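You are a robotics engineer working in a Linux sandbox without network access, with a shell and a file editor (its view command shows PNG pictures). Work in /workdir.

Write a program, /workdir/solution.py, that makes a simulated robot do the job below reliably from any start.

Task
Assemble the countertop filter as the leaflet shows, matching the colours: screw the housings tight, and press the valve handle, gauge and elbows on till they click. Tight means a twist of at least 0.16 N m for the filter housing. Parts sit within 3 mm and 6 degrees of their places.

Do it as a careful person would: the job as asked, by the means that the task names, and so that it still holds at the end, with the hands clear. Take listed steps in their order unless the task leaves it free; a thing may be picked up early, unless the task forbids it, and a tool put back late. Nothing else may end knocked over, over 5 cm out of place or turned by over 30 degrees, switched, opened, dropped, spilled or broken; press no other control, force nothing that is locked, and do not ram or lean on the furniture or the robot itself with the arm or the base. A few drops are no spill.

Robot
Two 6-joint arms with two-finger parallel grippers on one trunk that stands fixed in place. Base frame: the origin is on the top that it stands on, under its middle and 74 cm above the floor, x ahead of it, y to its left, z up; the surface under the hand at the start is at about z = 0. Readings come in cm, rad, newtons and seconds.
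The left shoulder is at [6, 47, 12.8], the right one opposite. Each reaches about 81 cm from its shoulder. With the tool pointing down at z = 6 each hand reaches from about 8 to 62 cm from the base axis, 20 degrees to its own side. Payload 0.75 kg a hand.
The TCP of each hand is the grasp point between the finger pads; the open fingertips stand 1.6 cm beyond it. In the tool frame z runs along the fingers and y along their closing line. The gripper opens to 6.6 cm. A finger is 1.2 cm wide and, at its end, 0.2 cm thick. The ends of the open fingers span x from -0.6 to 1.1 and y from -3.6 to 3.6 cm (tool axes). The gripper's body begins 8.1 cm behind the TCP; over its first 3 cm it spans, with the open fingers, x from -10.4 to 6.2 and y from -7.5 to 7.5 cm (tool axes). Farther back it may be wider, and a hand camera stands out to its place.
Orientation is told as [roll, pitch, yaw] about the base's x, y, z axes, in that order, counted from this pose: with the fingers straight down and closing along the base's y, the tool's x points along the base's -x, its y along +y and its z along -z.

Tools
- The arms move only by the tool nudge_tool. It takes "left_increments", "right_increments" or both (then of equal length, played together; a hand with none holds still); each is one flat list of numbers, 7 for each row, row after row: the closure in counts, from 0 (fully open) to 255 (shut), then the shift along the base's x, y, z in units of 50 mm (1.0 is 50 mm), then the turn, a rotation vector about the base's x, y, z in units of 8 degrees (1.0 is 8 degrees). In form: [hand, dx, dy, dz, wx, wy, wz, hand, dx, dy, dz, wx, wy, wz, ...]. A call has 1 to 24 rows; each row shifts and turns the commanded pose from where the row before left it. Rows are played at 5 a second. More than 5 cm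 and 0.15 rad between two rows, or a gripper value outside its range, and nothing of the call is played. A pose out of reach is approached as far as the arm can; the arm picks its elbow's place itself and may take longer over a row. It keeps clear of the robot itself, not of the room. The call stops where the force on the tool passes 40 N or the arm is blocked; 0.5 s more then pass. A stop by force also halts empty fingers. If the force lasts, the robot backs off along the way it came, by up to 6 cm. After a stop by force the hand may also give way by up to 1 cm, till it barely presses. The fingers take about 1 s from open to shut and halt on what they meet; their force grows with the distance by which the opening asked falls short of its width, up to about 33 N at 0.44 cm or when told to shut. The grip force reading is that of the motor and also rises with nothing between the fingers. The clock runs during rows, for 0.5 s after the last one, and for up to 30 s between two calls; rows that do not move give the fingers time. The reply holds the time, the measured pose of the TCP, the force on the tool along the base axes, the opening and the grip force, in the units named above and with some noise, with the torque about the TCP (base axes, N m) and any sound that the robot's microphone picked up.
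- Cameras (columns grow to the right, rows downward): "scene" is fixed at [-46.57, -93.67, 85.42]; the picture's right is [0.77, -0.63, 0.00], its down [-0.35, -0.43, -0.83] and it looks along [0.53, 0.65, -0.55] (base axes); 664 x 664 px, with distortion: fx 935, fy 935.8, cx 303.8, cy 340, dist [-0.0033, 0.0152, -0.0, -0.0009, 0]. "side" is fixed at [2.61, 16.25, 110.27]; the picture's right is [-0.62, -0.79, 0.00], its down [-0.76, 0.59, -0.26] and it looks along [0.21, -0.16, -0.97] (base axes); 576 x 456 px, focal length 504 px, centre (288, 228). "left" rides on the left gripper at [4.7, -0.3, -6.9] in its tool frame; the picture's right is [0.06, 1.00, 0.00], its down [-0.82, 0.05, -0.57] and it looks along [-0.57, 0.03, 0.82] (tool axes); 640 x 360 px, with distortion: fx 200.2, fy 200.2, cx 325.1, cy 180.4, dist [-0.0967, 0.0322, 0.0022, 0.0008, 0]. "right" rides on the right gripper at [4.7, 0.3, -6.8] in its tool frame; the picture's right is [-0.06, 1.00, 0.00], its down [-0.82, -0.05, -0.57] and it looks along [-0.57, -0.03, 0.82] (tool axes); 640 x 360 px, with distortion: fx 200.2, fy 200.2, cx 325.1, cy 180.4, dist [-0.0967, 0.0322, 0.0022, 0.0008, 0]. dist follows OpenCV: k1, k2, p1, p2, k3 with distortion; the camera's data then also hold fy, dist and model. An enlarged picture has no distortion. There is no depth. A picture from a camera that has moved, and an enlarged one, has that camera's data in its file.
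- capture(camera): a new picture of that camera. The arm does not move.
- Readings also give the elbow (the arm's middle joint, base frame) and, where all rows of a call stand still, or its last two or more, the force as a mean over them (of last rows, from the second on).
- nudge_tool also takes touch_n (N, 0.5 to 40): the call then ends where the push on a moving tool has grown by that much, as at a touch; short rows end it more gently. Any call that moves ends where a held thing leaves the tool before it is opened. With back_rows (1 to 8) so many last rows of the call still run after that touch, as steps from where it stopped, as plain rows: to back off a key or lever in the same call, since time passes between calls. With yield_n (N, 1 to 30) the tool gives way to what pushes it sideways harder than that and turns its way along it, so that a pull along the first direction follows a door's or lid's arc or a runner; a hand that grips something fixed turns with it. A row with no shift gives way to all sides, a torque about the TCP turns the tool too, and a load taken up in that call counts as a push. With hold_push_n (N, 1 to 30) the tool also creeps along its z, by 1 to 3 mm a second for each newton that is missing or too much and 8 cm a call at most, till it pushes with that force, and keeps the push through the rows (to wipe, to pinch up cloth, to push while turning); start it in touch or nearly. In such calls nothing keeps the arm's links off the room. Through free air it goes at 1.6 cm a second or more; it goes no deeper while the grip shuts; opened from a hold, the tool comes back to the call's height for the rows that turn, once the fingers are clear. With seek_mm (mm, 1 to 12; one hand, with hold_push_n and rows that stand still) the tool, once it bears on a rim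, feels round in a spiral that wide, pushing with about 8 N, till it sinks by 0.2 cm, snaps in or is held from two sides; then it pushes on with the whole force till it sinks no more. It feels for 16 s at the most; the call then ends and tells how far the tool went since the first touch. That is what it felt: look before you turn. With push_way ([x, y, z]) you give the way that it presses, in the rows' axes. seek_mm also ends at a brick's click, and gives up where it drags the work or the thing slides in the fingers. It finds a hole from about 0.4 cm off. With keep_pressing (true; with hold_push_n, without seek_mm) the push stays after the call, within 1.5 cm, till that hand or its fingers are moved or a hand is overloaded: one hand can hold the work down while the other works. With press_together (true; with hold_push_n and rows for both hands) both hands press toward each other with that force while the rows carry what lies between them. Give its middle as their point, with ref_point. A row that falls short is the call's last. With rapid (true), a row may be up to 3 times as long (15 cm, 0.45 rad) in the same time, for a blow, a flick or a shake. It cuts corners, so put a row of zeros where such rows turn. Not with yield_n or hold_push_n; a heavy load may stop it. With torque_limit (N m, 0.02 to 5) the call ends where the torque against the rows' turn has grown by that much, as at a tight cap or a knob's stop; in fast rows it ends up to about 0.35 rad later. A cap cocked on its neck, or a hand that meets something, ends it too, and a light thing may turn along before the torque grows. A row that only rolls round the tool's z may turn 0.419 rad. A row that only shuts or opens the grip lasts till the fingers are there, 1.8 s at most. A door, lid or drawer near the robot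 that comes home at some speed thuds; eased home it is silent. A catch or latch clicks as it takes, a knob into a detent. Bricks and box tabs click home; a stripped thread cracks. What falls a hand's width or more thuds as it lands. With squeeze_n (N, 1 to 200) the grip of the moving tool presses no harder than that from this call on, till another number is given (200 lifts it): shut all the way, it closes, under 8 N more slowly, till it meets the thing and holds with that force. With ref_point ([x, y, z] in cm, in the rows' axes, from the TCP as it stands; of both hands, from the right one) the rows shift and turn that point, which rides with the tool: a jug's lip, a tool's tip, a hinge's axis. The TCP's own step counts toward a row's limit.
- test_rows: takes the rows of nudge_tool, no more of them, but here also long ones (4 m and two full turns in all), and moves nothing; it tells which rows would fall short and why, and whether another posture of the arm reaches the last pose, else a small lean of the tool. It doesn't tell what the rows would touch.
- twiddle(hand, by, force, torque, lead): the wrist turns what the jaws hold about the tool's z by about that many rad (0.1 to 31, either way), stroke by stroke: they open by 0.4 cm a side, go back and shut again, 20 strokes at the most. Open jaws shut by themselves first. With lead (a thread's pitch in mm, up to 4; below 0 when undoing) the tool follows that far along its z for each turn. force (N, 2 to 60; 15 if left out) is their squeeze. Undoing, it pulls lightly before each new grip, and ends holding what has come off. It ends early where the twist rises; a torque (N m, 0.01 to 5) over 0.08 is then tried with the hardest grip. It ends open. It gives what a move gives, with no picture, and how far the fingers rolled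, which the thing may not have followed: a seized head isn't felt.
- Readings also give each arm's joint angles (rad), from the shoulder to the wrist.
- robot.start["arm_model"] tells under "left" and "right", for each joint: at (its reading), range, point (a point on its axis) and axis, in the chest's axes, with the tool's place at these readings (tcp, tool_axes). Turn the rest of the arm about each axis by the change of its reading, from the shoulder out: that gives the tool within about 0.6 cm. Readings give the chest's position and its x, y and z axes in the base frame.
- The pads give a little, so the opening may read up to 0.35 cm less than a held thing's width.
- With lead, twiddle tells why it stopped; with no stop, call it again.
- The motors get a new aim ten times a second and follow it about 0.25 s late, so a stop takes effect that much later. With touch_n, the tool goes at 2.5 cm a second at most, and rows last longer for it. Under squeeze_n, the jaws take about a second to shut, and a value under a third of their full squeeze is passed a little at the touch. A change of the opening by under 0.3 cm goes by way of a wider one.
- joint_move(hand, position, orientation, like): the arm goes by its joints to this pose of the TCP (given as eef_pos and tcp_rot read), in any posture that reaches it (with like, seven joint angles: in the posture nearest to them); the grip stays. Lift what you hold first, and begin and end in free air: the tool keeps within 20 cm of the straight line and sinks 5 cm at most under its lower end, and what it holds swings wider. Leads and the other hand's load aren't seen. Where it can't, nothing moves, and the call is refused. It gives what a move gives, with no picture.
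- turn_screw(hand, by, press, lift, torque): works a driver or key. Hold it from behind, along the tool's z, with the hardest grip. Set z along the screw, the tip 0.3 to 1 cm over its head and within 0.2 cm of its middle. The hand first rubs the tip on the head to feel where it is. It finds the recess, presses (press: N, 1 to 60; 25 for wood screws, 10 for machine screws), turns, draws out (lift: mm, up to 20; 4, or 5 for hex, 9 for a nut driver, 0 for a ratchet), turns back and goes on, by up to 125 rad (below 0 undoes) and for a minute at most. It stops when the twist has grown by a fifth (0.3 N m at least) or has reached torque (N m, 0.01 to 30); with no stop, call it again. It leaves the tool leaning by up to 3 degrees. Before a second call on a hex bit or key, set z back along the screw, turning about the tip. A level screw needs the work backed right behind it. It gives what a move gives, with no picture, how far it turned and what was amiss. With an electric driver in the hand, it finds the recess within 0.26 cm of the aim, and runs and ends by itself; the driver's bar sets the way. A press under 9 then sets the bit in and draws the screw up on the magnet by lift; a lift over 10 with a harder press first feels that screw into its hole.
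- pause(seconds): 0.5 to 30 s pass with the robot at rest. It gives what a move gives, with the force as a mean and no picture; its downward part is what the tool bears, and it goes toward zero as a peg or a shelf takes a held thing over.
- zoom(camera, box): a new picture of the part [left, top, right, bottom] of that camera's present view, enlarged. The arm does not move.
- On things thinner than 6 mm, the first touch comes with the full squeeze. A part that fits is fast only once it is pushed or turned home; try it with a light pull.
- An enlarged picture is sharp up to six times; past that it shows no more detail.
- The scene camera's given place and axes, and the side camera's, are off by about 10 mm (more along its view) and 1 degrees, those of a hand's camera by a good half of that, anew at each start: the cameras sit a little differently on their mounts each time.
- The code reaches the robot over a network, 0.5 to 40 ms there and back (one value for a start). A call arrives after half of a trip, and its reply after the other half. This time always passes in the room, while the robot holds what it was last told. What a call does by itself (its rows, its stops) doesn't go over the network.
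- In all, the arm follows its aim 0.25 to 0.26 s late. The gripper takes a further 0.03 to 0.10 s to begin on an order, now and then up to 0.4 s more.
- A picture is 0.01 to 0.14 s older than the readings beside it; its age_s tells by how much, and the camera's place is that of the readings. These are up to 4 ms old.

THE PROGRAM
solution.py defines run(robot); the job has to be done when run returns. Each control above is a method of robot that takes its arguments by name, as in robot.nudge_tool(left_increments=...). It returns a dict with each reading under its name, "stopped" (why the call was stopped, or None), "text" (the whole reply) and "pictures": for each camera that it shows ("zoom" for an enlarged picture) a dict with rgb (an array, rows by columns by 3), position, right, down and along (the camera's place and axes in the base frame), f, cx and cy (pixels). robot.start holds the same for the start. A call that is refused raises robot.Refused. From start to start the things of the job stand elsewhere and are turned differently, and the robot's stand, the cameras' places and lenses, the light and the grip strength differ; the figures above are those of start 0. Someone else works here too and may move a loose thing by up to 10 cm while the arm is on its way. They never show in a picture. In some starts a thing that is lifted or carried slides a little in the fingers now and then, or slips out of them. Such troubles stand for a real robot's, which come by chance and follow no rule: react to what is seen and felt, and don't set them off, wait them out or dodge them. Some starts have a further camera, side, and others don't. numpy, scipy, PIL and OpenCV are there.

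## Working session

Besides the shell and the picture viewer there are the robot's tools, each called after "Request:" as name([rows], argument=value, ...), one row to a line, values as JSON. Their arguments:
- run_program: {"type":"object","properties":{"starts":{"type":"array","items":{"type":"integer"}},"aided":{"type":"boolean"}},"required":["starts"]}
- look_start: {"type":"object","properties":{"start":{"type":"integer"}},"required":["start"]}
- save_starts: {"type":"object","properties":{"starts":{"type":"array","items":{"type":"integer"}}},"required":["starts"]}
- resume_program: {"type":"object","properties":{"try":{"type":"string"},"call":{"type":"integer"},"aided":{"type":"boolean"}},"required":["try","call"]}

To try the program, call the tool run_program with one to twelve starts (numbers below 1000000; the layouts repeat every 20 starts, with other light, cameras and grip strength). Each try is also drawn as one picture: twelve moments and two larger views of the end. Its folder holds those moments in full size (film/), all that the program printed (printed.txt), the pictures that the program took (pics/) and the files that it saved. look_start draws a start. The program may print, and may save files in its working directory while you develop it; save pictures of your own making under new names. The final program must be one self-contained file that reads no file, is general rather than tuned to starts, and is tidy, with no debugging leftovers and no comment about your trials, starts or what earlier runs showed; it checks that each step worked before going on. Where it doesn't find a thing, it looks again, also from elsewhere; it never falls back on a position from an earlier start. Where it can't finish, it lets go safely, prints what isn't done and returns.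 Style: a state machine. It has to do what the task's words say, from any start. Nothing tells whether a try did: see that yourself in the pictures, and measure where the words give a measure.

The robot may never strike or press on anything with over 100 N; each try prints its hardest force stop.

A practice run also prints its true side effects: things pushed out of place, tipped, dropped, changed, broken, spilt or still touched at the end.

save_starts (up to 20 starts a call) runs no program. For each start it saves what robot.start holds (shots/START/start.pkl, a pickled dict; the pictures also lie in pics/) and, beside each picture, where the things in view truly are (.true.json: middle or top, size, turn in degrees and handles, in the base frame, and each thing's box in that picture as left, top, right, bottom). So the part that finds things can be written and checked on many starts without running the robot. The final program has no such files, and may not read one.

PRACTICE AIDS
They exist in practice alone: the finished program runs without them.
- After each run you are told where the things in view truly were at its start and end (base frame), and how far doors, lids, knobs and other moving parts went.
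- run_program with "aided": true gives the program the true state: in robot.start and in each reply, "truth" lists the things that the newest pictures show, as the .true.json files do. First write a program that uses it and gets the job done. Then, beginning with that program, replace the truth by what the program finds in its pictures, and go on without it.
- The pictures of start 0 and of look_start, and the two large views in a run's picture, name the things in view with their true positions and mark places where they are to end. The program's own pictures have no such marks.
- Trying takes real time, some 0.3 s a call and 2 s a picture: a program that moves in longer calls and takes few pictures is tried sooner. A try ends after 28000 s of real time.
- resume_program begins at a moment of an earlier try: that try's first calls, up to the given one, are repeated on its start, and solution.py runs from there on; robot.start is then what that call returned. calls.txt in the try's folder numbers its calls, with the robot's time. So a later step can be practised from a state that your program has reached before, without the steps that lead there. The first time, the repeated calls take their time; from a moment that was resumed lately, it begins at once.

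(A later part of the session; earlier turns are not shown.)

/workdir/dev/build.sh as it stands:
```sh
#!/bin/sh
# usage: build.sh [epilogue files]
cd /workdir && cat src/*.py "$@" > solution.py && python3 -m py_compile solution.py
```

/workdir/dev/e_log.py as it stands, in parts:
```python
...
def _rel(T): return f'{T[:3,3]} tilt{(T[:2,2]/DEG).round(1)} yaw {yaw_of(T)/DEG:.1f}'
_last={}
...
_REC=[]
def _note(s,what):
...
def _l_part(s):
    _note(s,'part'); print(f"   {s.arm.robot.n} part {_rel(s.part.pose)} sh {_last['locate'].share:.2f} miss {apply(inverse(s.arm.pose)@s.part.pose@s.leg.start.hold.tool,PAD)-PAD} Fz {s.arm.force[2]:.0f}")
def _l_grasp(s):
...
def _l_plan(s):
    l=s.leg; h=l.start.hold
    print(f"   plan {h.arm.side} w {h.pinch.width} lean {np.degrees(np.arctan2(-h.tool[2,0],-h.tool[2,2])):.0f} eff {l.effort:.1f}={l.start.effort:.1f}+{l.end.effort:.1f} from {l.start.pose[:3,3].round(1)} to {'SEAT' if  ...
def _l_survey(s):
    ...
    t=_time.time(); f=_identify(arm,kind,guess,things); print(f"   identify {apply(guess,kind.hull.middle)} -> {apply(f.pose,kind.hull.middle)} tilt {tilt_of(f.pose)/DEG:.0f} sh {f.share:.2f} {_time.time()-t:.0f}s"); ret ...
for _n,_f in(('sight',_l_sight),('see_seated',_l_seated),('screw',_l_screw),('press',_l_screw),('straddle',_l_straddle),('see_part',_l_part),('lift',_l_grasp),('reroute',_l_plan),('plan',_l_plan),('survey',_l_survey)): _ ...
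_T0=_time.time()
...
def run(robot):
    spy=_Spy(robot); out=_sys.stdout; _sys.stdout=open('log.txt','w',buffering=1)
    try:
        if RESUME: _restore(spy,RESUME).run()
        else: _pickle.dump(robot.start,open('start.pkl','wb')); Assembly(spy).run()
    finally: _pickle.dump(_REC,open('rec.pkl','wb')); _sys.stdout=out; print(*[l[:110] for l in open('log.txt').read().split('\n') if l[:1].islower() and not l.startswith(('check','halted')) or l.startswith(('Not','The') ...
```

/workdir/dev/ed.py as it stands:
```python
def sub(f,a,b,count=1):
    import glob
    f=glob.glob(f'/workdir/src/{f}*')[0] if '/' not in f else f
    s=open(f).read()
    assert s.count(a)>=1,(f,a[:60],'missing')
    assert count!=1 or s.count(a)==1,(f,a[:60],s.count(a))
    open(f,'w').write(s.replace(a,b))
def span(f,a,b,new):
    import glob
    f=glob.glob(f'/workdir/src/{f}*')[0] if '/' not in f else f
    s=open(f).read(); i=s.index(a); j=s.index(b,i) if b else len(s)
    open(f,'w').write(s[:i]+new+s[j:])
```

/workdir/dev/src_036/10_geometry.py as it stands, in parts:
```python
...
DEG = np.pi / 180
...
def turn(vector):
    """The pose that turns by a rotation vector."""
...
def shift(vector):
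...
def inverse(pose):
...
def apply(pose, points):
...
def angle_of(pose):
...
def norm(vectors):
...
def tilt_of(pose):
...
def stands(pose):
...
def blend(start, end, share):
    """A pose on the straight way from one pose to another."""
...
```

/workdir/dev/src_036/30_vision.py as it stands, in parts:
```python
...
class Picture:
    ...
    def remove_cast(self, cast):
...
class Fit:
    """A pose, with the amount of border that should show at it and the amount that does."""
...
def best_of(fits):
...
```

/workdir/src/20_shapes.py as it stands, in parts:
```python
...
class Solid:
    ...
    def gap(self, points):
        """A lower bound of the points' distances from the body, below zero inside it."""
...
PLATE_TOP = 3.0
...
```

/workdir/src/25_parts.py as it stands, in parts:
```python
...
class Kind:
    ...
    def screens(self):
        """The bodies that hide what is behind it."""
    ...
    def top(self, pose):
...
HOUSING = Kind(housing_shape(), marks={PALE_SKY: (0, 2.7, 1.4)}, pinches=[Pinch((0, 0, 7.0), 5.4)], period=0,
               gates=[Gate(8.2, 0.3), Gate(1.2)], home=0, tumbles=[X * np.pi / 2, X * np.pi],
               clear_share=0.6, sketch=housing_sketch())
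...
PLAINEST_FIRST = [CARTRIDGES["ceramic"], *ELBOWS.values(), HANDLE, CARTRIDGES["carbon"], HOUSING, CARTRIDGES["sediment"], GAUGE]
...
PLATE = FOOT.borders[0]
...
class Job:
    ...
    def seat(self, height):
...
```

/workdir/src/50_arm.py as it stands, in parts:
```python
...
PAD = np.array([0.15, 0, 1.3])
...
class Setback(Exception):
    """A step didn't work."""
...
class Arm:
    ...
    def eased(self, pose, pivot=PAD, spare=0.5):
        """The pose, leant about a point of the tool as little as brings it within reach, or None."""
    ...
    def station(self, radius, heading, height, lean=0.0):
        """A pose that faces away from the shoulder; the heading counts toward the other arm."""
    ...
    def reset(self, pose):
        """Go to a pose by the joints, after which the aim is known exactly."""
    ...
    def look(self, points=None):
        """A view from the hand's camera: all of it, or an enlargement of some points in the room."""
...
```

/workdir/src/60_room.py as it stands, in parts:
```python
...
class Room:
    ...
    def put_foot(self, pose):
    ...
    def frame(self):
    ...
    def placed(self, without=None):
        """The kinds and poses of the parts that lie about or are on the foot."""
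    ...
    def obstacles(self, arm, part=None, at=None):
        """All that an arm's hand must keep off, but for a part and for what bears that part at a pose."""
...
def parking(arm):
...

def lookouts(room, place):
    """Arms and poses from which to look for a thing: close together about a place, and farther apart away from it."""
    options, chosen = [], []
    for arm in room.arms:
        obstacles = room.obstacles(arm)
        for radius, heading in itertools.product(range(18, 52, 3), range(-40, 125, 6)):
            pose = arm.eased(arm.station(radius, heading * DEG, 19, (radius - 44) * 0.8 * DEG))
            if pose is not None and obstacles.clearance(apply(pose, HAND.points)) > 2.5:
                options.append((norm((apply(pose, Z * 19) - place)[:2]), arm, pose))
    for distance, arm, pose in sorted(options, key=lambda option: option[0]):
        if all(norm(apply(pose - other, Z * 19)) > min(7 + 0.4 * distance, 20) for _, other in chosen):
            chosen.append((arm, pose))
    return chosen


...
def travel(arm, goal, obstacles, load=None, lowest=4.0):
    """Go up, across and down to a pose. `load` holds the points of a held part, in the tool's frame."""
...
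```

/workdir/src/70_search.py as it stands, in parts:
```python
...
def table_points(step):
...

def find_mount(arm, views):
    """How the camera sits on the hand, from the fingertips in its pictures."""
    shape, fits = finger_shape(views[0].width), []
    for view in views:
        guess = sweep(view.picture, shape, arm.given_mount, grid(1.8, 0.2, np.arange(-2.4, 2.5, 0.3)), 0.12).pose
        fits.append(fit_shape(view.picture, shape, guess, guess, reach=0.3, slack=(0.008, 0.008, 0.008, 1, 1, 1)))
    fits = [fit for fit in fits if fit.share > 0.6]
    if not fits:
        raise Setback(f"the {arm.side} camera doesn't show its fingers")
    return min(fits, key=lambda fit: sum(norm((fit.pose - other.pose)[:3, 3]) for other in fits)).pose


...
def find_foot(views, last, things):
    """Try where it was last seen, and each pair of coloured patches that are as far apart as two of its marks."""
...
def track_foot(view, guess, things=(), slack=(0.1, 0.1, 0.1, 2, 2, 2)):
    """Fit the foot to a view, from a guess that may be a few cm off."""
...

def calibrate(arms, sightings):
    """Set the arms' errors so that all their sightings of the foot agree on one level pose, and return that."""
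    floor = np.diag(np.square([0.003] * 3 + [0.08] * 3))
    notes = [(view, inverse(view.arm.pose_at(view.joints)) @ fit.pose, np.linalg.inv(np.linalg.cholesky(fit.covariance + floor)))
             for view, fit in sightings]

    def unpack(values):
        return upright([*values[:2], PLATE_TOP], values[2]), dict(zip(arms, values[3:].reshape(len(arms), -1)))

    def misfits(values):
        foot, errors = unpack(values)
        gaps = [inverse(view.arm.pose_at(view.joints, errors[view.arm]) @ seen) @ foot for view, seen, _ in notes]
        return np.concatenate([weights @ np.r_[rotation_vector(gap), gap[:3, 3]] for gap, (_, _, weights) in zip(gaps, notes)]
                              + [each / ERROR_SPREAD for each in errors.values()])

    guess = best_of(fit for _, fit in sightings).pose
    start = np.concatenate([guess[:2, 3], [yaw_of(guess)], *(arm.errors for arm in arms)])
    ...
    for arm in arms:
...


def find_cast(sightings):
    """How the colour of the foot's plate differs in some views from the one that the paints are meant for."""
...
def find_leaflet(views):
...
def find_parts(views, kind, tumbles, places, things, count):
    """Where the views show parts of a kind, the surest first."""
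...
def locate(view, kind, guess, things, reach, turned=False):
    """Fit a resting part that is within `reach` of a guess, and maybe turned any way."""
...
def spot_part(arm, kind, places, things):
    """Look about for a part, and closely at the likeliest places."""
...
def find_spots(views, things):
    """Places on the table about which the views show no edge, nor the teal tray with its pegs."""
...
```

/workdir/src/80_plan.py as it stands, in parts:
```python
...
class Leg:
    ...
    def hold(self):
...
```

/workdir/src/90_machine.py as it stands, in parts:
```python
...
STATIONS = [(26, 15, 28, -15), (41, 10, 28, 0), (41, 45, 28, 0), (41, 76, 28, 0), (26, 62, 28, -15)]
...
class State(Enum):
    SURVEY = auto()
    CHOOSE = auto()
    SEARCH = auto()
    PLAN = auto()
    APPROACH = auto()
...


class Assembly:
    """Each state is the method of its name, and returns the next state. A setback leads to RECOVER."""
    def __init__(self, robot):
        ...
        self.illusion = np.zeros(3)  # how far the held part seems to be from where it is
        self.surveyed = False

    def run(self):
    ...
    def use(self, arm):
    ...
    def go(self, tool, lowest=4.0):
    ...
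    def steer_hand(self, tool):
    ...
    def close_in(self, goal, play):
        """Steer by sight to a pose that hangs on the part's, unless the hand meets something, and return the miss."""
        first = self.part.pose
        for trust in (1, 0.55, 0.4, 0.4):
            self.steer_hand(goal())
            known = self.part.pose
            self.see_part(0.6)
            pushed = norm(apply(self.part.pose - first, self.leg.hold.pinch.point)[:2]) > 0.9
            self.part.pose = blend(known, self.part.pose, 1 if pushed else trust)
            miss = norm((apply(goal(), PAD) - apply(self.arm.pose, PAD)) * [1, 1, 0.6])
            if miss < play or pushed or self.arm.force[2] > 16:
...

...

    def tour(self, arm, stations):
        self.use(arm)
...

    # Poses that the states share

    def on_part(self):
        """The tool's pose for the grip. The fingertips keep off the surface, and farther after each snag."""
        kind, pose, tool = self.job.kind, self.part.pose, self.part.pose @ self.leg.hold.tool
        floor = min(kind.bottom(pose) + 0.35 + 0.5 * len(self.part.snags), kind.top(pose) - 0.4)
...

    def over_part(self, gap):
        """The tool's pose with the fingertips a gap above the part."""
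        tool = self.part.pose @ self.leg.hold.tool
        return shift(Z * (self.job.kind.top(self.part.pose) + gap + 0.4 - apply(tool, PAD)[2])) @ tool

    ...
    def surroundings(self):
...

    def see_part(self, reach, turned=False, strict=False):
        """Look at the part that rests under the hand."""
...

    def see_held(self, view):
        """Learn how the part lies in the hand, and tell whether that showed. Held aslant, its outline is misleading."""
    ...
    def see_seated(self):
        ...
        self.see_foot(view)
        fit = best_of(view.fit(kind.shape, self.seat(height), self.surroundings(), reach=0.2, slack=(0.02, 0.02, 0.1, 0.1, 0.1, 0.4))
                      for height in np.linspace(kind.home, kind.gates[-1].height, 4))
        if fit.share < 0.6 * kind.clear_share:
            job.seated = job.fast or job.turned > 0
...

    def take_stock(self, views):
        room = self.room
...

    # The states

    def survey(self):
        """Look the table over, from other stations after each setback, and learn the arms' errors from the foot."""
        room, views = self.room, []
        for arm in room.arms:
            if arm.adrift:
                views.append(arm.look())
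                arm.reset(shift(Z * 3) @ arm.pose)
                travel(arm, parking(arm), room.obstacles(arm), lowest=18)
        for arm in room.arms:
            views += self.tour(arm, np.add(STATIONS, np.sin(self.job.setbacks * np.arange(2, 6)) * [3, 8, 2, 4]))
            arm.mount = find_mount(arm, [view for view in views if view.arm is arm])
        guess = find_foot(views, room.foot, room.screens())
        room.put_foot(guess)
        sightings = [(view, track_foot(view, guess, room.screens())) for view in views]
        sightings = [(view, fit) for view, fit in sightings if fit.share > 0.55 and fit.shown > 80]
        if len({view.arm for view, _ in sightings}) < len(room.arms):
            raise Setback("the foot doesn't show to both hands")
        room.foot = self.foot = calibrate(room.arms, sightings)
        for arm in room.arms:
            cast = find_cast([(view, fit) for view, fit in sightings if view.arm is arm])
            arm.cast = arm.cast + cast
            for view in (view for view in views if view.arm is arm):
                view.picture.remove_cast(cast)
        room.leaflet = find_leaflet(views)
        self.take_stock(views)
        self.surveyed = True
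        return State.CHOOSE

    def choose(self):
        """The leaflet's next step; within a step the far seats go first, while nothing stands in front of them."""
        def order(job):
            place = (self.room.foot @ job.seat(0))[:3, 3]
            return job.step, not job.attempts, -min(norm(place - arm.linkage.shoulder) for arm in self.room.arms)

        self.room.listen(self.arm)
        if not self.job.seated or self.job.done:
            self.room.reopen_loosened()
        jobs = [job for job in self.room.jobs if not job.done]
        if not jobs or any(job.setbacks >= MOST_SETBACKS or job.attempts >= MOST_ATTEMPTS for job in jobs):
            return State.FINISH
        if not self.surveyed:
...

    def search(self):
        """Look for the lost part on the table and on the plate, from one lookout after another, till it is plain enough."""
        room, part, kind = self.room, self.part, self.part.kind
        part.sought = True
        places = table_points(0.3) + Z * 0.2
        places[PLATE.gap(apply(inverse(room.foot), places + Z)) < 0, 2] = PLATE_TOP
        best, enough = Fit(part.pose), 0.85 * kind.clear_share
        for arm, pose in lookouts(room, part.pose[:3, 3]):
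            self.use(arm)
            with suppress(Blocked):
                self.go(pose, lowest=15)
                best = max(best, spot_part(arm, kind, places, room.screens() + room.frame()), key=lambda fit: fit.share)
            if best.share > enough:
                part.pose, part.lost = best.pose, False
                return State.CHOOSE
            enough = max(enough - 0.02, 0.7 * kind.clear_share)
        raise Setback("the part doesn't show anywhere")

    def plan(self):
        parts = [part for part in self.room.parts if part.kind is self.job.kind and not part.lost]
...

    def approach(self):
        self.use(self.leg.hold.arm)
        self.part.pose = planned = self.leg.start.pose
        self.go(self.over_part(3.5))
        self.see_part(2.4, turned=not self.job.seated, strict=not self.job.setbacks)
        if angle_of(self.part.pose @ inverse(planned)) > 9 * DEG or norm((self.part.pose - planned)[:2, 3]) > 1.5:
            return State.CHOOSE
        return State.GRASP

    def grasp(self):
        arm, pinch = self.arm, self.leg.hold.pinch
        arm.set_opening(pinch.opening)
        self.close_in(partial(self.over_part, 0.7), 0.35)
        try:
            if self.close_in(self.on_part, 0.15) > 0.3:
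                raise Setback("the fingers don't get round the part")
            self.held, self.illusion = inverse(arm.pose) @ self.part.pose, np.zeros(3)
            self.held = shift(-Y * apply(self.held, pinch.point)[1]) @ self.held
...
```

```bash
cd /workdir/dev; python3 - <<'E'
from ed import *
sub('90','''            known = self.part.pose
            self.see_part(0.6)
            pushed = norm(apply(self.part.pose - first, self.leg.hold.pinch.point)[:2]) > 0.9
            self.part.pose = blend(known, self.part.pose, 1 if pushed else trust)
''','''            known, fit = self.part.pose, self.see_part(0.6)
            plain = fit.share > 0.65 * self.job.kind.clear_share and angle_of(fit.pose @ inverse(known)) < 20 * DEG
            if not plain and not self.job.setbacks:
                raise Setback("the part isn't where it was")
            pushed = plain and norm(apply(fit.pose - first, self.leg.hold.pinch.point)[:2]) > 0.9
            self.part.pose = blend(known, fit.pose, 1 if pushed else plain * trust)
''')
sub('90','''        """Steer by sight to a pose that hangs on the part's, unless the hand meets something, and return the miss."""''',
'''        """Steer by sight to a pose that hangs on the part's, unless the hand meets something, and return the miss.

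        After a setback, the last plain sight of the part has to do where the fingers hide too much of it.
        """''')
span('90','    def see_part(','    def see_held','''    def see_part(self, reach, turned=False):
        """A fit of the part that rests under the hand."""
        things = self.room.screens(self.part) + self.room.frame()
        return locate(self.arm.look(), self.job.kind, self.part.pose, things, reach, turned)

''')
span('90','    def approach(','    def grasp','''    def approach(self):
        """Bring the hand over the part, and plan anew if it lies otherwise than it seemed from afar."""
        self.use(self.leg.hold.arm)
        self.part.pose = planned = self.leg.start.pose
        self.go(self.over_part(3.5))
        fit = self.see_part(2.4, turned=not self.job.seated)
        if fit.share < self.job.kind.clear_share * (0.5 if not stands(planned) else 0.65 if self.job.setbacks else 1):
            raise Setback("the part isn't where it was")
        self.part.pose = fit.pose
        if angle_of(fit.pose @ inverse(planned)) > 9 * DEG or norm((fit.pose - planned)[:2, 3]) > 1.5:
            return State.CHOOSE
        return State.GRASP

''')
sub('90','self.part.pose, self.part.pose @ self.leg.hold.tool','self.part.pose, self.part.pose @ self.leg.start.tool')
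sub('90','tool = self.part.pose @ self.leg.hold.tool','tool = self.part.pose @ self.leg.start.tool')
sub('90','self.held, self.illusion = inverse(arm.pose) @ self.part.pose, np.zeros(3)','self.held, self.illusion = self.leg.start.askew @ inverse(arm.pose) @ self.part.pose, np.zeros(3)')
span('90','    def survey(','    def choose','''    def survey(self):
        """Look the table over, from other stations after each setback."""
        room, self.views = self.room, []
        for arm in room.arms:
            if arm.adrift:
                self.views.append(arm.look())
                arm.reset(shift(Z * 3) @ arm.pose)
                travel(arm, parking(arm), room.obstacles(arm), lowest=18)
        for arm in room.arms:
            self.use(arm)
            for radius, heading, height, lean in STATIONS + np.sin(self.job.setbacks * np.arange(2, 6)) * [3, 8, 2, 4]:
                with suppress(Blocked):
                    self.go(arm.station(radius, heading * DEG, height, lean * DEG), lowest=18)
                    self.views.append(arm.look())
        return State.CALIBRATE if room.leaflet is None else State.TAKE_STOCK

    def calibrate(self):
        """Learn how the cameras sit from the fingers, and the arms' errors and the colour casts from the foot."""
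        room, views = self.room, self.views
        for arm in room.arms:
            arm.mount = find_mount(arm, [view for view in views if view.arm is arm])
        guess = find_foot(views, room.foot, room.screens())
        sightings = [(view, track_foot(view, guess, room.screens())) for view in views]
        sightings = [(view, fit) for view, fit in sightings if fit.share > 0.55 and fit.shown > 80]
        if len({view.arm for view, _ in sightings}) < len(room.arms):
            raise Setback("the foot doesn't show to both hands")
        room.foot = learn_errors(room.arms, sightings)
        for arm in room.arms:
            cast = find_cast([(view, fit) for view, fit in sightings if view.arm is arm])
            arm.cast = arm.cast + cast
            for view in (view for view in views if view.arm is arm):
                view.picture.remove_cast(cast)
        room.leaflet = find_leaflet(views)
        return State.TAKE_STOCK

    def take_stock(self):
        """Find the foot, the loose parts and free spots in the survey's views."""
        room, views = self.room, self.views
        foot = find_foot(views, room.foot, room.screens())
        if norm(apply(foot - room.foot, PLATE.points)[:, :2]).max() > 1:
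            room.put_foot(foot)
        for part in room.parts:
            part.lost = True
        places = table_points(0.3) + Z * 0.2
        for kind in PLAINEST_FIRST:
            parts = [part for part in room.parts if part.kind is kind and not (part is self.part and self.job.seated)]
            fits = parts and find_parts(views, kind, [UPRIGHT], places, room.screens() + room.frame(), len(parts))
            for part, fit in zip(parts, [fit for fit in fits if fit.share > 0.35]):
                part.pose, part.lost = fit.pose, fit.share < 0.58
        room.spots = find_spots(views, room.screens() + room.frame())
        self.surveyed = True
        return State.CHOOSE

''')
span('90','    def take_stock(self, views)','    # The states','')
span('90','    def tour(','    # Poses that','')
sub('90','    SURVEY = auto()\n','    SURVEY = auto()\n    CALIBRATE = auto()\n    TAKE_STOCK = auto()\n')
sub('90','        self.surveyed = False\n','        self.views, self.surveyed = [], False\n')
sub('70','def calibrate(arms','def learn_errors(arms')
span('90','    def search(','    def plan(','''    def search(self):
        """Look for the lost part from one lookout after another. With each setback it must show plainer to end the round."""
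        room, part, kind = self.room, self.part, self.part.kind
        part.sought, best = True, Fit(part.pose)
        for count, (arm, pose) in enumerate(lookouts(room, part.pose[:3, 3], np.sin(2 * self.job.setbacks))):
            self.use(arm)
            with suppress(Blocked):
                self.go(pose, lowest=15)
                fit = spot_part(arm, kind, resting_places(room), room.screens() + room.frame())
                best = max(best, fit, key=lambda each: each.share)
            if best.share > kind.clear_share * (max(1 - 0.04 * count, 0.85) + 0.02 * self.job.setbacks):
                break
        if best.share < 0.65 * kind.clear_share:
            raise Setback("the part doesn't show anywhere")
        part.pose, part.lost = best.pose, False
        return State.CHOOSE

''')
sub('60','def lookouts(room, place):','def lookouts(room, place, variation):')
sub('60','''            pose = arm.eased(arm.station(radius, heading * DEG, 19, (radius - 44) * 0.8 * DEG))''','''            pose = arm.eased(arm.station(radius, (heading + 3 * variation) * DEG, 19 + variation, (radius - 44) * 0.8 * DEG))''')
sub('70','''def find_mount(''','''def resting_places(room):
    """Closely spaced points of the table, of the foot's plate and of the tops of the housings on it."""
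    places = table_points(0.3) + Z * 0.2
    places[PLATE.gap(apply(inverse(room.foot), places + Z)) < 0, 2] = PLATE_TOP
    for kind, pose in room.placed():
        if kind is HOUSING and stands(pose):
            places[norm((places - pose[:3, 3])[:, :2]) < 2.7, 2] = kind.top(pose)
    return places


def find_mount(''')
sub('/workdir/dev/e_log.py',"('survey',_l_survey)","('take_stock',_l_survey)")
sub('/workdir/dev/e_log.py',"_note(s,'part'); print(f\"   {s.arm.robot.n} part {_rel(s.part.pose)} sh {_last['locate'].share:.2f} miss {apply(inverse(s.arm.pose)@s.part.pose@s.leg.start.hold.tool,PAD)-PAD}","_note(s,'part'); P=_REC[-1]['part']=_last['locate'].pose; print(f\"   {s.arm.robot.n} part {_rel(P)} sh {_last['locate'].share:.2f} miss {apply(inverse(s.arm.pose)@P@s.leg.start.tool,PAD)-PAD}")
sub('/workdir/dev/e_log.py',"""eff {l.effort:.1f}=""","""askew {angle_of(l.start.askew)/DEG:.0f} tilt {tilt_of(l.start.pose)/DEG:.0f}>{tilt_of(l.end.pose)/DEG:.0f} eff {l.effort:.1f}=""")
E
grep -n "lost" ../src/*.py | cut -c1-150
```

```text
../src/25_parts.py:119:    """A loose part. While it is lost, its pose is only the place at which to begin looking.
../src/25_parts.py:125:    lost: bool = True
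../src/60_room.py:37:                self.parts.append(Part(job.kind, self.foot @ job.seat(job.kind.home), lost=False))
../src/60_room.py:49:        return ([(part.kind, part.pose) for part in self.parts if part is not without and not part.lost]
../src/90_machine.py:258:            part.lost = True
../src/90_machine.py:264:                part.pose, part.lost = fit.pose, fit.share < 0.58
../src/90_machine.py:288:            if self.part.lost and (self.part.kind is self.job.kind or not self.part.sought):
../src/90_machine.py:293:        """Look for the lost part from one lookout after another. With each setback it must show plainer to end the round."""
../src/90_machine.py:306:        part.pose, part.lost = best.pose, False
../src/90_machine.py:310:        parts = [part for part in self.room.parts if part.kind is self.job.kind and not part.lost]
../src/90_machine.py:362:        self.part.lost = stands(goal) and (self.job.setbacks > 0 or self.leg.hold.aslant)
../src/90_machine.py:460:        self.part.pose, self.part.lost = self.seat(self.job.kind.home), False
../src/90_machine.py:489:        part.lost = not job.seated
```

```bash
cd /workdir/dev; python3 - <<'E'
from ed import *
sub('90','part.pose, part.lost = fit.pose, fit.share < 0.58','part.pose, part.lost = fit.pose, fit.share < 0.58 or (kind is self.job.kind and self.job.attempts > 0)')
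sub('90','''        fit = best_of(view.fit(kind.shape, self.seat(height), self.surroundings(), reach=0.2, slack=(0.02, 0.02, 0.1, 0.1, 0.1, 0.4))
                      for height in np.linspace(kind.home, kind.gates[-1].height, 4))
''','''        guesses = [self.seat(height) for height in np.linspace(kind.home, kind.gates[-1].height, 4)]
        guesses += [guesses[0] @ turn(Z * yaw * DEG) for yaw in (-12, -6, 6, 12) if kind.period]
        slack = (0.02, 0.02, 0.1, 0.1, 0.1, 0.4)
        fit = best_of(view.fit(kind.shape, guess, self.surroundings(), reach=0.2, slack=slack) for guess in guesses)
''')
E
cat > e_skew.py <<'E'

# ---- dev: grip gauge and elbows turned about their axis without knowing it ----
_close_in=Assembly.close_in; _S=dict(rng=None,done=set())
def _close2(s,goal,play):
    miss=_close_in(s,goal,play)
    if _S['rng'] is None: _S['rng']=np.random.default_rng(int(abs(s.room.foot[0,3])*1e4))
    if play<0.2 and s.job.step>4 and s.leg.to_seat and s.job not in _S['done']:
        _S['done'].add(s.job); a=_S['rng'].choice([-1,1])*_S['rng'].uniform(7,11); print('   SKEW',a)
        s.part.pose=s.part.pose@turn(Z*a*DEG); s.steer_hand(goal()); s.steer_hand(goal())
    return miss
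Assembly.close_in=_close2
E
./build.sh dev/e_log.py dev/e_skew.py
```

```text
(no output)
```

Request:
run_program(starts=[102,120,123,127,131,135], aided=true)

```text
start 102: the program crashed; ended at 82 s after 37 calls; force stops 0; side effects: wf sediment is still touched; picture: runs/040_start102/film.png
truly, at the start (base frame, cm): filter foot middle [31.5, -1.2, 2.7], turned -180.0 degrees; sediment cartridge middle [44.3, 42.4, 4.1], turned -27.0 degrees; carbon cartridge middle [30.4, 24.6, 4.5], turned 105.0 degrees; ceramic cartridge middle [40.2, 17.2, 4.5], turned 21.0 degrees; filter housing middle [35.7, -39.6, 5.1], turned 34.0 degrees; filter housing middle [19.4, -14.6, 4.7], turned 154.0 degrees; filter housing middle [34.9, -21.5, 4.7], turned 104.0 degrees; valve handle middle [41.9, -42.4, 1.2], turned 64.0 degrees; pressure gauge middle [34.5, -13.0, 1.4], turned -69.0 degrees; red elbow middle [21.7, 41.2, 1.6], turned -125.0 degrees; blue elbow middle [18.5, 27.6, 1.6], turned 7.0 degrees; teal parts tray middle [35.5, 24.0, 0.7], turned -90.0 degrees; filter leaflet middle [62.7, -6.1, 13.3], turned -88.0 degrees; beige parts tray middle [32.8, -39.9, 0.6], turned -97.0 degrees
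truly, at the end (base frame, cm): filter foot middle [31.5, -1.2, 2.7], turned -180.0 degrees; sediment cartridge middle [44.3, 42.4, 7.5], turned -27.0 degrees; carbon cartridge middle [30.4, 24.6, 4.5], turned 105.0 degrees; ceramic cartridge middle [40.2, 17.2, 4.5], turned 21.0 degrees; filter housing middle [35.7, -39.6, 5.1], turned 34.0 degrees; filter housing middle [19.4, -14.6, 4.7], turned 154.0 degrees; filter housing middle [34.9, -21.5, 4.7], turned 104.0 degrees; valve handle middle [41.9, -42.4, 1.2], turned 64.0 degrees; pressure gauge middle [34.5, -13.0, 1.4], turned -69.0 degrees; red elbow middle [21.7, 41.2, 1.6], turned -125.0 degrees; blue elbow middle [18.5, 27.6, 1.6], turned 7.0 degrees; teal parts tray middle [35.5, 24.0, 0.7], turned -90.0 degrees; beige parts tray middle [32.8, -39.9, 0.6], turned -97.0 degrees; blue checked towel middle [42.7, -69.3, 1.6], its own corners [[29.3, -68.2, 0.1], [33.7, -75.6, 0.5], [56.6, -68.1, 0.3], [46.5, -55.6, 0.1]], 30% lying open; green napkin middle [14.8, -68.6, 1.8], its own corners [[11.7, -67.0, 0.1], [10.7, -79.1, 1.0], [24.3, -68.1, 5.1], [21.8, -60.9, 0.1]], 30% lying open

Traceback (most recent call last):
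  File "solution.py", line 2298, in run
    else: _pickle.dump(robot.start,open('start.pkl','wb')); Assembly(spy).run()
                                                            ~~~~~~~~~~~~~~~~~^^
  File "solution.py", line 1716, in run
    state = getattr(self, state.name.lower())()
  File "solution.py", line 2271, in g
    return f(s)
  File "solution.py", line 2234, in g
    try: return f(s,*a,**k)
                ~^^^^^^^^^^
  File "solution.py", line 2013, in lift
    self.see_held(self.arm.look())
    ~~~~~~~~~~~~~^^^^^^^^^^^^^^^^^
  File "solution.py", line 1832, in see_held
    fit = track_held(view, kind, self.arm.pose @ self.held, self.surroundings())
  File "solution.py", line 2209, in g
    r=f(*a,**k); _last[name]=r; return r
  File "solution.py", line 1363, in track_held
    still, fit = view.fit(kind.shape, guess, things, reach=0, slack=[1e-4] * 6), refit(view, kind, guess, things, slack)
                 ~~~~~~~~^^^^^^^^^^^^^^^^^^^^^^^^^^^^^^^^^^^^^^^^^^^^^^^^^^^^^^
  File "solution.py", line 2214, in _vfit
    r=_fit(s,shape,*a,**k)
  File "solution.py", line 953, in fit
    fit = fit_shape(self.picture, shape, inverse(camera) @ guess, prior, self.blockers(things), **options)
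                                                                         ~~~~~~~~~~~~~^^^^^^^^
  File "solution.py", line 948, in blockers
    + [(solid, to_camera @ pose) for solid, pose in things])
               ~~~~~~~~~~^~~~~~
ValueError: matmul: Input operand 1 does not have enough dimensions (has 0, gufunc core with signature (n?,k),(k,m?)->(n?,m?) requires 1)

start 120: the program crashed; ended at 86 s after 42 calls; force stops 0; side effects: wf sediment is still touched; picture: runs/040_start120/film.png
truly, at the start (base frame, cm): filter foot middle [29.8, -2.7, 2.7], turned 177.0 degrees; sediment cartridge middle [28.6, 18.0, 4.5], turned 111.0 degrees; carbon cartridge middle [41.2, 18.5, 4.5], turned -157.0 degrees; ceramic cartridge middle [45.6, 25.9, 4.5], turned 139.0 degrees; filter housing middle [36.7, -17.0, 4.7], turned -104.0 degrees; filter housing middle [27.9, -47.1, 5.1], turned 162.0 degrees; filter housing middle [20.4, -22.2, 4.7], turned 6.0 degrees; valve handle middle [19.1, -14.0, 0.8], turned 7.0 degrees; pressure gauge middle [21.7, 21.1, 1.4], turned 147.0 degrees; red elbow middle [45.5, 39.7, 1.6], turned -81.0 degrees; blue elbow middle [16.4, 9.8, 1.6], turned 104.0 degrees; teal parts tray middle [36.3, 23.0, 0.7], turned -90.0 degrees; filter leaflet middle [61.3, -7.8, 13.3], turned -90.0 degrees; beige parts tray middle [32.8, -41.7, 0.6], turned -93.0 degrees
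truly, at the end (base frame, cm): filter foot middle [29.8, -2.7, 2.7], turned 177.0 degrees; sediment cartridge middle [28.7, 18.1, 7.9], turned 111.0 degrees; carbon cartridge middle [41.2, 18.5, 4.5], turned -157.0 degrees; ceramic cartridge middle [45.6, 25.9, 4.5], turned 139.0 degrees; filter housing middle [36.7, -17.0, 4.7], turned -104.0 degrees; filter housing middle [27.9, -47.1, 5.1], turned 162.0 degrees; filter housing middle [20.4, -22.2, 4.7], turned 6.0 degrees; valve handle middle [19.1, -14.0, 0.8], turned 7.0 degrees; pressure gauge middle [21.7, 21.1, 1.4], turned 147.0 degrees; red elbow middle [45.5, 39.7, 1.6], turned -81.0 degrees; blue elbow middle [16.4, 9.8, 1.6], turned 104.0 degrees; teal parts tray middle [36.3, 23.0, 0.7], turned -90.0 degrees; beige parts tray middle [32.8, -41.7, 0.6], turned -93.0 degrees; blue checked towel middle [42.7, -69.3, 1.6], its own corners [[29.2, -68.2, 0.1], [33.7, -75.6, 0.5], [56.6, -68.1, 0.3], [46.4, -55.6, 0.1]], 30% lying open; filter leaflet middle [61.3, -7.8, 13.3], turned -90.0 degrees; green napkin middle [14.7, -68.6, 1.8], its own corners [[11.7, -67.0, 0.1], [10.7, -79.1, 1.0], [24.3, -68.1, 5.1], [21.7, -60.9, 0.1]], 30% lying open

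Traceback (most recent call last):
  File "solution.py", line 2298, in run
    else: _pickle.dump(robot.start,open('start.pkl','wb')); Assembly(spy).run()
                                                            ~~~~~~~~~~~~~~~~~^^
  File "solution.py", line 1716, in run
    state = getattr(self, state.name.lower())()
  File "solution.py", line 2271, in g
    return f(s)
  File "solution.py", line 2234, in g
    try: return f(s,*a,**k)
                ~^^^^^^^^^^
  File "solution.py", line 2013, in lift
    self.see_held(self.arm.look())
    ~~~~~~~~~~~~~^^^^^^^^^^^^^^^^^
  File "solution.py", line 1832, in see_held
    fit = track_held(view, kind, self.arm.pose @ self.held, self.surroundings())
  File "solution.py", line 2209, in g
    r=f(*a,**k); _last[name]=r; return r
  File "solution.py", line 1363, in track_held
    still, fit = view.fit(kind.shape, guess, things, reach=0, slack=[1e-4] * 6), refit(view, kind, guess, things, slack)
                 ~~~~~~~~^^^^^^^^^^^^^^^^^^^^^^^^^^^^^^^^^^^^^^^^^^^^^^^^^^^^^^
  File "solution.py", line 2214, in _vfit
    r=_fit(s,shape,*a,**k)
  File "solution.py", line 953, in fit
    fit = fit_shape(self.picture, shape, inverse(camera) @ guess, prior, self.blockers(things), **options)
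                                                                         ~~~~~~~~~~~~~^^^^^^^^
  File "solution.py", line 948, in blockers
    + [(solid, to_camera @ pose) for solid, pose in things])
               ~~~~~~~~~~^~~~~~
ValueError: matmul: Input operand 1 does not have enough dimensions (has 0, gufunc core with signature (n?,k),(k,m?)->(n?,m?) requires 1)

start 123: the program crashed; ended at 79 s after 36 calls; force stops 0; side effects: wf carbon is still touched; picture: runs/040_start123/film.png
truly, at the start (base frame, cm): filter foot middle [37.4, -5.4, 2.7], turned -79.0 degrees; sediment cartridge middle [30.2, 28.2, 4.5], turned -157.0 degrees; carbon cartridge middle [17.2, 10.5, 4.1], turned 0.0 degrees; ceramic cartridge middle [19.0, 29.0, 4.1], turned 119.0 degrees; filter housing middle [19.0, -19.1, 4.7], turned -73.0 degrees; filter housing middle [31.8, -44.9, 5.1], turned 176.0 degrees; filter housing middle [34.5, -37.4, 5.1], turned -97.0 degrees; valve handle middle [14.1, -33.9, 0.8], turned 35.0 degrees; pressure gauge middle [23.3, 39.6, 1.4], turned 36.0 degrees; red elbow middle [23.9, 19.3, 2.0], turned 168.0 degrees; blue elbow middle [48.1, 20.7, 2.0], turned 86.0 degrees; teal parts tray middle [35.5, 24.0, 0.7], turned -90.0 degrees; filter leaflet middle [61.5, -17.6, 13.3], turned -89.0 degrees; beige parts tray middle [35.5, -37.0, 0.6], turned -90.0 degrees
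truly, at the end (base frame, cm): filter foot middle [37.4, -5.4, 2.7], turned -79.0 degrees; sediment cartridge middle [30.2, 28.2, 4.5], turned -157.0 degrees; carbon cartridge middle [17.2, 10.5, 7.7], turned 0.0 degrees; ceramic cartridge middle [19.0, 29.0, 4.1], turned 119.0 degrees; filter housing middle [19.0, -19.1, 4.7], turned -73.0 degrees; filter housing middle [31.8, -44.9, 5.1], turned 176.0 degrees; filter housing middle [34.5, -37.4, 5.1], turned -97.0 degrees; valve handle middle [14.1, -33.9, 0.8], turned 35.0 degrees; pressure gauge middle [23.3, 39.6, 1.4], turned 36.0 degrees; red elbow middle [23.9, 19.3, 2.0], turned 168.0 degrees; blue elbow middle [48.1, 20.7, 2.0], turned 86.0 degrees; teal parts tray middle [35.5, 24.0, 0.7], turned -90.0 degrees

Traceback (most recent call last):
  File "solution.py", line 2298, in run
    else: _pickle.dump(robot.start,open('start.pkl','wb')); Assembly(spy).run()
                                                            ~~~~~~~~~~~~~~~~~^^
  File "solution.py", line 1716, in run
    state = getattr(self, state.name.lower())()
  File "solution.py", line 2271, in g
    return f(s)
  File "solution.py", line 2234, in g
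    try: return f(s,*a,**k)
                ~^^^^^^^^^^
  File "solution.py", line 2013, in lift
    self.see_held(self.arm.look())
    ~~~~~~~~~~~~~^^^^^^^^^^^^^^^^^
  File "solution.py", line 1832, in see_held
    fit = track_held(view, kind, self.arm.pose @ self.held, self.surroundings())
  File "solution.py", line 2209, in g
    r=f(*a,**k); _last[name]=r; return r
  File "solution.py", line 1363, in track_held
    still, fit = view.fit(kind.shape, guess, things, reach=0, slack=[1e-4] * 6), refit(view, kind, guess, things, slack)
                 ~~~~~~~~^^^^^^^^^^^^^^^^^^^^^^^^^^^^^^^^^^^^^^^^^^^^^^^^^^^^^^
  File "solution.py", line 2214, in _vfit
    r=_fit(s,shape,*a,**k)
  File "solution.py", line 953, in fit
    fit = fit_shape(self.picture, shape, inverse(camera) @ guess, prior, self.blockers(things), **options)
                                                                         ~~~~~~~~~~~~~^^^^^^^^
  File "solution.py", line 948, in blockers
    + [(solid, to_camera @ pose) for solid, pose in things])
               ~~~~~~~~~~^~~~~~
ValueError: matmul: Input operand 1 does not have enough dimensions (has 0, gufunc core with signature (n?,k),(k,m?)->(n?,m?) requires 1)

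start 127: the program crashed; ended at 81 s after 37 calls; force stops 0; side effects: wf sediment is still touched; picture: runs/040_start127/film.png
truly, at the start (base frame, cm): filter foot middle [29.3, 0.7, 2.7], turned 172.0 degrees; sediment cartridge middle [46.8, 27.1, 4.5], turned -49.0 degrees; carbon cartridge middle [41.1, 16.0, 4.5], turned -4.0 degrees; ceramic cartridge middle [17.1, 14.0, 4.1], turned -164.0 degrees; filter housing middle [32.2, -17.2, 4.7], turned 177.0 degrees; filter housing middle [40.1, -18.3, 4.7], turned 0.0 degrees; filter housing middle [31.2, -48.2, 5.1], turned 118.0 degrees; valve handle middle [21.8, -22.2, 0.8], turned 165.0 degrees; pressure gauge middle [20.5, 38.7, 1.4], turned 95.0 degrees; red elbow middle [26.9, 18.8, 2.0], turned 73.0 degrees; blue elbow middle [31.6, 13.4, 2.0], turned -28.0 degrees; teal parts tray middle [35.5, 24.0, 0.7], turned -90.0 degrees; filter leaflet middle [62.0, -9.2, 13.3], turned -88.0 degrees; beige parts tray middle [34.0, -40.5, 0.6], turned -87.0 degrees
truly, at the end (base frame, cm): filter foot middle [29.3, 0.7, 2.7], turned 172.0 degrees; sediment cartridge middle [46.7, 27.2, 7.8], turned -49.0 degrees; carbon cartridge middle [41.1, 16.0, 4.5], turned -4.0 degrees; ceramic cartridge middle [17.1, 14.0, 4.1], turned -164.0 degrees; filter housing middle [32.2, -17.2, 4.7], turned 177.0 degrees; filter housing middle [40.1, -18.3, 4.7], turned 0.0 degrees; filter housing middle [31.2, -48.2, 5.1], turned 118.0 degrees; valve handle middle [21.8, -22.2, 0.8], turned 165.0 degrees; pressure gauge middle [20.5, 38.7, 1.4], turned 95.0 degrees; red elbow middle [26.9, 18.8, 2.0], turned 73.0 degrees; blue elbow middle [31.6, 13.4, 2.0], turned -28.0 degrees; teal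 parts tray middle [35.5, 24.0, 0.7], turned -90.0 degrees; beige parts tray middle [34.0, -40.5, 0.6], turned -87.0 degrees; blue checked towel middle [42.7, -69.3, 1.6], its own corners [[29.3, -68.2, 0.1], [33.7, -75.6, 0.5], [56.6, -68.1, 0.3], [46.5, -55.6, 0.1]], 30% lying open; filter leaflet middle [62.0, -9.2, 13.3], turned -88.0 degrees; green napkin middle [14.8, -68.6, 1.8], its own corners [[11.7, -67.0, 0.1], [10.7, -79.1, 1.0], [24.3, -68.1, 5.1], [21.8, -60.9, 0.1]], 30% lying open

Traceback (most recent call last):
  File "solution.py", line 2298, in run
    else: _pickle.dump(robot.start,open('start.pkl','wb')); Assembly(spy).run()
                                                            ~~~~~~~~~~~~~~~~~^^
  File "solution.py", line 1716, in run
    state = getattr(self, state.name.lower())()
  File "solution.py", line 2271, in g
    return f(s)
  File "solution.py", line 2234, in g
    try: return f(s,*a,**k)
                ~^^^^^^^^^^
  File "solution.py", line 2013, in lift
    self.see_held(self.arm.look())
    ~~~~~~~~~~~~~^^^^^^^^^^^^^^^^^
  File "solution.py", line 1832, in see_held
    fit = track_held(view, kind, self.arm.pose @ self.held, self.surroundings())
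  File "solution.py", line 2209, in g
    r=f(*a,**k); _last[name]=r; return r
  File "solution.py", line 1363, in track_held
    still, fit = view.fit(kind.shape, guess, things, reach=0, slack=[1e-4] * 6), refit(view, kind, guess, things, slack)
                 ~~~~~~~~^^^^^^^^^^^^^^^^^^^^^^^^^^^^^^^^^^^^^^^^^^^^^^^^^^^^^^
  File "solution.py", line 2214, in _vfit
    r=_fit(s,shape,*a,**k)
  File "solution.py", line 953, in fit
    fit = fit_shape(self.picture, shape, inverse(camera) @ guess, prior, self.blockers(things), **options)
                                                                         ~~~~~~~~~~~~~^^^^^^^^
  File "solution.py", line 948, in blockers
    + [(solid, to_camera @ pose) for solid, pose in things])
               ~~~~~~~~~~^~~~~~
ValueError: matmul: Input operand 1 does not have enough dimensions (has 0, gufunc core with signature (n?,k),(k,m?)->(n?,m?) requires 1)

start 131: the program crashed; ended at 81 s after 37 calls; force stops 0; side effects: wf sediment is still touched; picture: runs/040_start131/film.png
truly, at the start (base frame, cm): filter foot middle [34.5, -6.5, 2.7], turned -90.0 degrees; sediment cartridge middle [44.8, 19.3, 4.5], turned -75.0 degrees; carbon cartridge middle [26.7, 33.0, 4.5], turned 36.0 degrees; ceramic cartridge middle [31.1, 20.7, 4.5], turned -168.0 degrees; filter housing middle [39.3, -37.5, 5.1], turned 71.0 degrees; filter housing middle [32.4, -51.9, 4.7], turned -176.0 degrees; filter housing middle [9.9, -31.6, 4.7], turned -146.0 degrees; valve handle middle [30.9, -39.4, 1.2], turned 5.0 degrees; pressure gauge middle [38.3, 14.2, 1.8], turned 88.0 degrees; red elbow middle [19.5, 35.2, 1.6], turned 35.0 degrees; blue elbow middle [44.3, 4.6, 1.6], turned 99.0 degrees; teal parts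 tray middle [35.5, 24.0, 0.7], turned -90.0 degrees; beige parts tray middle [35.5, -37.0, 0.6], turned -90.0 degrees; filter leaflet middle [62.2, -8.4, 13.3], turned -88.0 degrees
truly, at the end (base frame, cm): filter foot middle [34.5, -6.5, 2.7], turned -90.0 degrees; sediment cartridge middle [44.7, 19.4, 7.7], turned -76.0 degrees; carbon cartridge middle [26.7, 33.0, 4.5], turned 36.0 degrees; ceramic cartridge middle [31.1, 20.7, 4.5], turned -168.0 degrees; filter housing middle [39.3, -37.5, 5.1], turned 71.0 degrees; filter housing middle [32.4, -51.9, 4.7], turned -176.0 degrees; filter housing middle [9.9, -31.6, 4.7], turned -146.0 degrees; valve handle middle [30.9, -39.4, 1.2], turned 5.0 degrees; pressure gauge middle [38.3, 14.2, 1.8], turned 88.0 degrees; red elbow middle [19.5, 35.2, 1.6], turned 35.0 degrees; blue elbow middle [44.3, 4.6, 1.6], turned 99.0 degrees; teal parts tray middle [35.5, 24.0, 0.7], turned -90.0 degrees; beige parts tray middle [35.5, -37.0, 0.6], turned -90.0 degrees; filter leaflet middle [62.2, -8.4, 13.3], turned -88.0 degrees; blue checked towel middle [42.7, -69.3, 1.6], its own corners [[29.2, -68.2, 0.1], [33.7, -75.6, 0.5], [56.6, -68.1, 0.3], [46.4, -55.6, 0.1]], 30% lying open; green napkin middle [14.7, -68.6, 1.8], its own corners [[11.7, -67.0, 0.1], [10.7, -79.1, 1.0], [24.3, -68.1, 5.1], [21.7, -60.9, 0.1]], 30% lying open

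Traceback (most recent call last):
  File "solution.py", line 2298, in run
    else: _pickle.dump(robot.start,open('start.pkl','wb')); Assembly(spy).run()
                                                            ~~~~~~~~~~~~~~~~~^^
  File "solution.py", line 1716, in run
    state = getattr(self, state.name.lower())()
  File "solution.py", line 2271, in g
    return f(s)
  File "solution.py", line 2234, in g
    try: return f(s,*a,**k)
                ~^^^^^^^^^^
  File "solution.py", line 2013, in lift
    self.see_held(self.arm.look())
    ~~~~~~~~~~~~~^^^^^^^^^^^^^^^^^
  File "solution.py", line 1832, in see_held
    fit = track_held(view, kind, self.arm.pose @ self.held, self.surroundings())
  File "solution.py", line 2209, in g
    r=f(*a,**k); _last[name]=r; return r
  File "solution.py", line 1363, in track_held
    still, fit = view.fit(kind.shape, guess, things, reach=0, slack=[1e-4] * 6), refit(view, kind, guess, things, slack)
                 ~~~~~~~~^^^^^^^^^^^^^^^^^^^^^^^^^^^^^^^^^^^^^^^^^^^^^^^^^^^^^^
  File "solution.py", line 2214, in _vfit
    r=_fit(s,shape,*a,**k)
  File "solution.py", line 953, in fit
    fit = fit_shape(self.picture, shape, inverse(camera) @ guess, prior, self.blockers(things), **options)
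                                                                         ~~~~~~~~~~~~~^^^^^^^^
  File "solution.py", line 948, in blockers
    + [(solid, to_camera @ pose) for solid, pose in things])
               ~~~~~~~~~~^~~~~~
ValueError: matmul: Input operand 1 does not have enough dimensions (has 0, gufunc core with signature (n?,k),(k,m?)->(n?,m?) requires 1)

start 135: the program crashed; ended at 80 s after 37 calls; force stops 0; side effects: wf ceramic is still touched; picture: runs/040_start135/film.png
truly, at the start (base frame, cm): filter foot middle [20.8, -5.8, 2.7], turned 119.0 degrees; sediment cartridge middle [18.7, 19.8, 4.1], turned 132.0 degrees; carbon cartridge middle [45.4, -1.9, 4.1], turned -167.0 degrees; ceramic cartridge middle [49.3, 39.2, 4.1], turned 141.0 degrees; filter housing middle [37.3, -45.7, 5.1], turned -66.0 degrees; filter housing middle [48.0, -45.6, 5.1], turned -64.0 degrees; filter housing middle [44.9, -22.7, 4.7], turned 148.0 degrees; valve handle middle [20.1, -34.7, 0.8], turned 80.0 degrees; pressure gauge middle [23.2, 36.8, 1.4], turned -128.0 degrees; red elbow middle [37.2, 20.3, 2.0], turned 154.0 degrees; blue elbow middle [23.3, 27.5, 2.0], turned -1.0 degrees; teal parts tray middle [35.5, 24.0, 0.7], turned -90.0 degrees; filter leaflet middle [61.5, -6.5, 13.3], turned -90.0 degrees; beige parts tray middle [39.3, -40.6, 0.6], turned -90.0 degrees
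truly, at the end (base frame, cm): filter foot middle [20.8, -5.8, 2.7], turned 119.0 degrees; sediment cartridge middle [18.7, 19.8, 4.1], turned 132.0 degrees; carbon cartridge middle [45.4, -1.9, 4.1], turned -167.0 degrees; ceramic cartridge middle [49.2, 39.2, 7.3], turned 141.0 degrees; filter housing middle [37.3, -45.7, 5.1], turned -66.0 degrees; filter housing middle [48.0, -45.6, 5.1], turned -64.0 degrees; filter housing middle [44.9, -22.7, 4.7], turned 148.0 degrees; valve handle middle [20.1, -34.7, 0.8], turned 80.0 degrees; pressure gauge middle [23.2, 36.8, 1.4], turned -128.0 degrees; red elbow middle [37.2, 20.3, 2.0], turned 154.0 degrees; blue elbow middle [23.3, 27.5, 2.0], turned -1.0 degrees; teal parts tray middle [35.5, 24.0, 0.7], turned -90.0 degrees; beige parts tray middle [39.3, -40.6, 0.6], turned -90.0 degrees; blue checked towel middle [42.7, -69.3, 1.6], its own corners [[29.3, -68.2, 0.1], [33.7, -75.6, 0.5], [56.6, -68.1, 0.3], [46.5, -55.6, 0.1]], 30% lying open; green napkin middle [14.8, -68.6, 1.8], its own corners [[11.7, -67.0, 0.1], [10.7, -79.1, 1.0], [24.3, -68.1, 5.1], [21.8, -60.9, 0.1]], 30% lying open

Traceback (most recent call last):
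  File "solution.py", line 2298, in run
    else: _pickle.dump(robot.start,open('start.pkl','wb')); Assembly(spy).run()
                                                            ~~~~~~~~~~~~~~~~~^^
  File "solution.py", line 1716, in run
    state = getattr(self, state.name.lower())()
  File "solution.py", line 2271, in g
    return f(s)
  File "solution.py", line 2234, in g
    try: return f(s,*a,**k)
                ~^^^^^^^^^^
  File "solution.py", line 2013, in lift
    self.see_held(self.arm.look())
    ~~~~~~~~~~~~~^^^^^^^^^^^^^^^^^
  File "solution.py", line 1832, in see_held
    fit = track_held(view, kind, self.arm.pose @ self.held, self.surroundings())
  File "solution.py", line 2209, in g
    r=f(*a,**k); _last[name]=r; return r
  File "solution.py", line 1363, in track_held
    still, fit = view.fit(kind.shape, guess, things, reach=0, slack=[1e-4] * 6), refit(view, kind, guess, things, slack)
                 ~~~~~~~~^^^^^^^^^^^^^^^^^^^^^^^^^^^^^^^^^^^^^^^^^^^^^^^^^^^^^^
  File "solution.py", line 2214, in _vfit
    r=_fit(s,shape,*a,**k)
  File "solution.py", line 953, in fit
    fit = fit_shape(self.picture, shape, inverse(camera) @ guess, prior, self.blockers(things), **options)
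                                                                         ~~~~~~~~~~~~~^^^^^^^^
  File "solution.py", line 948, in blockers
    + [(solid, to_camera @ pose) for solid, pose in things])
               ~~~~~~~~~~^~~~~~
ValueError: matmul: Input operand 1 does not have enough dimensions (has 0, gufunc core with signature (n?,k),(k,m?)->(n?,m?) requires 1)
```

```bash
cd /workdir/dev; python3 - <<'E'
from ed import *
sub('90','''        self.surveyed = True
''','''        self.foot, self.surveyed = room.foot, True
''')
sub('/workdir/dev/e_log.py',"""    finally: _pickle.dump(_REC""","""    except Exception:
        import traceback; traceback.print_exc(file=_sys.stdout); print('crash')
    finally: _pickle.dump(_REC""")
E
./build.sh dev/e_log.py dev/e_skew.py
```

```text
(no output)
```

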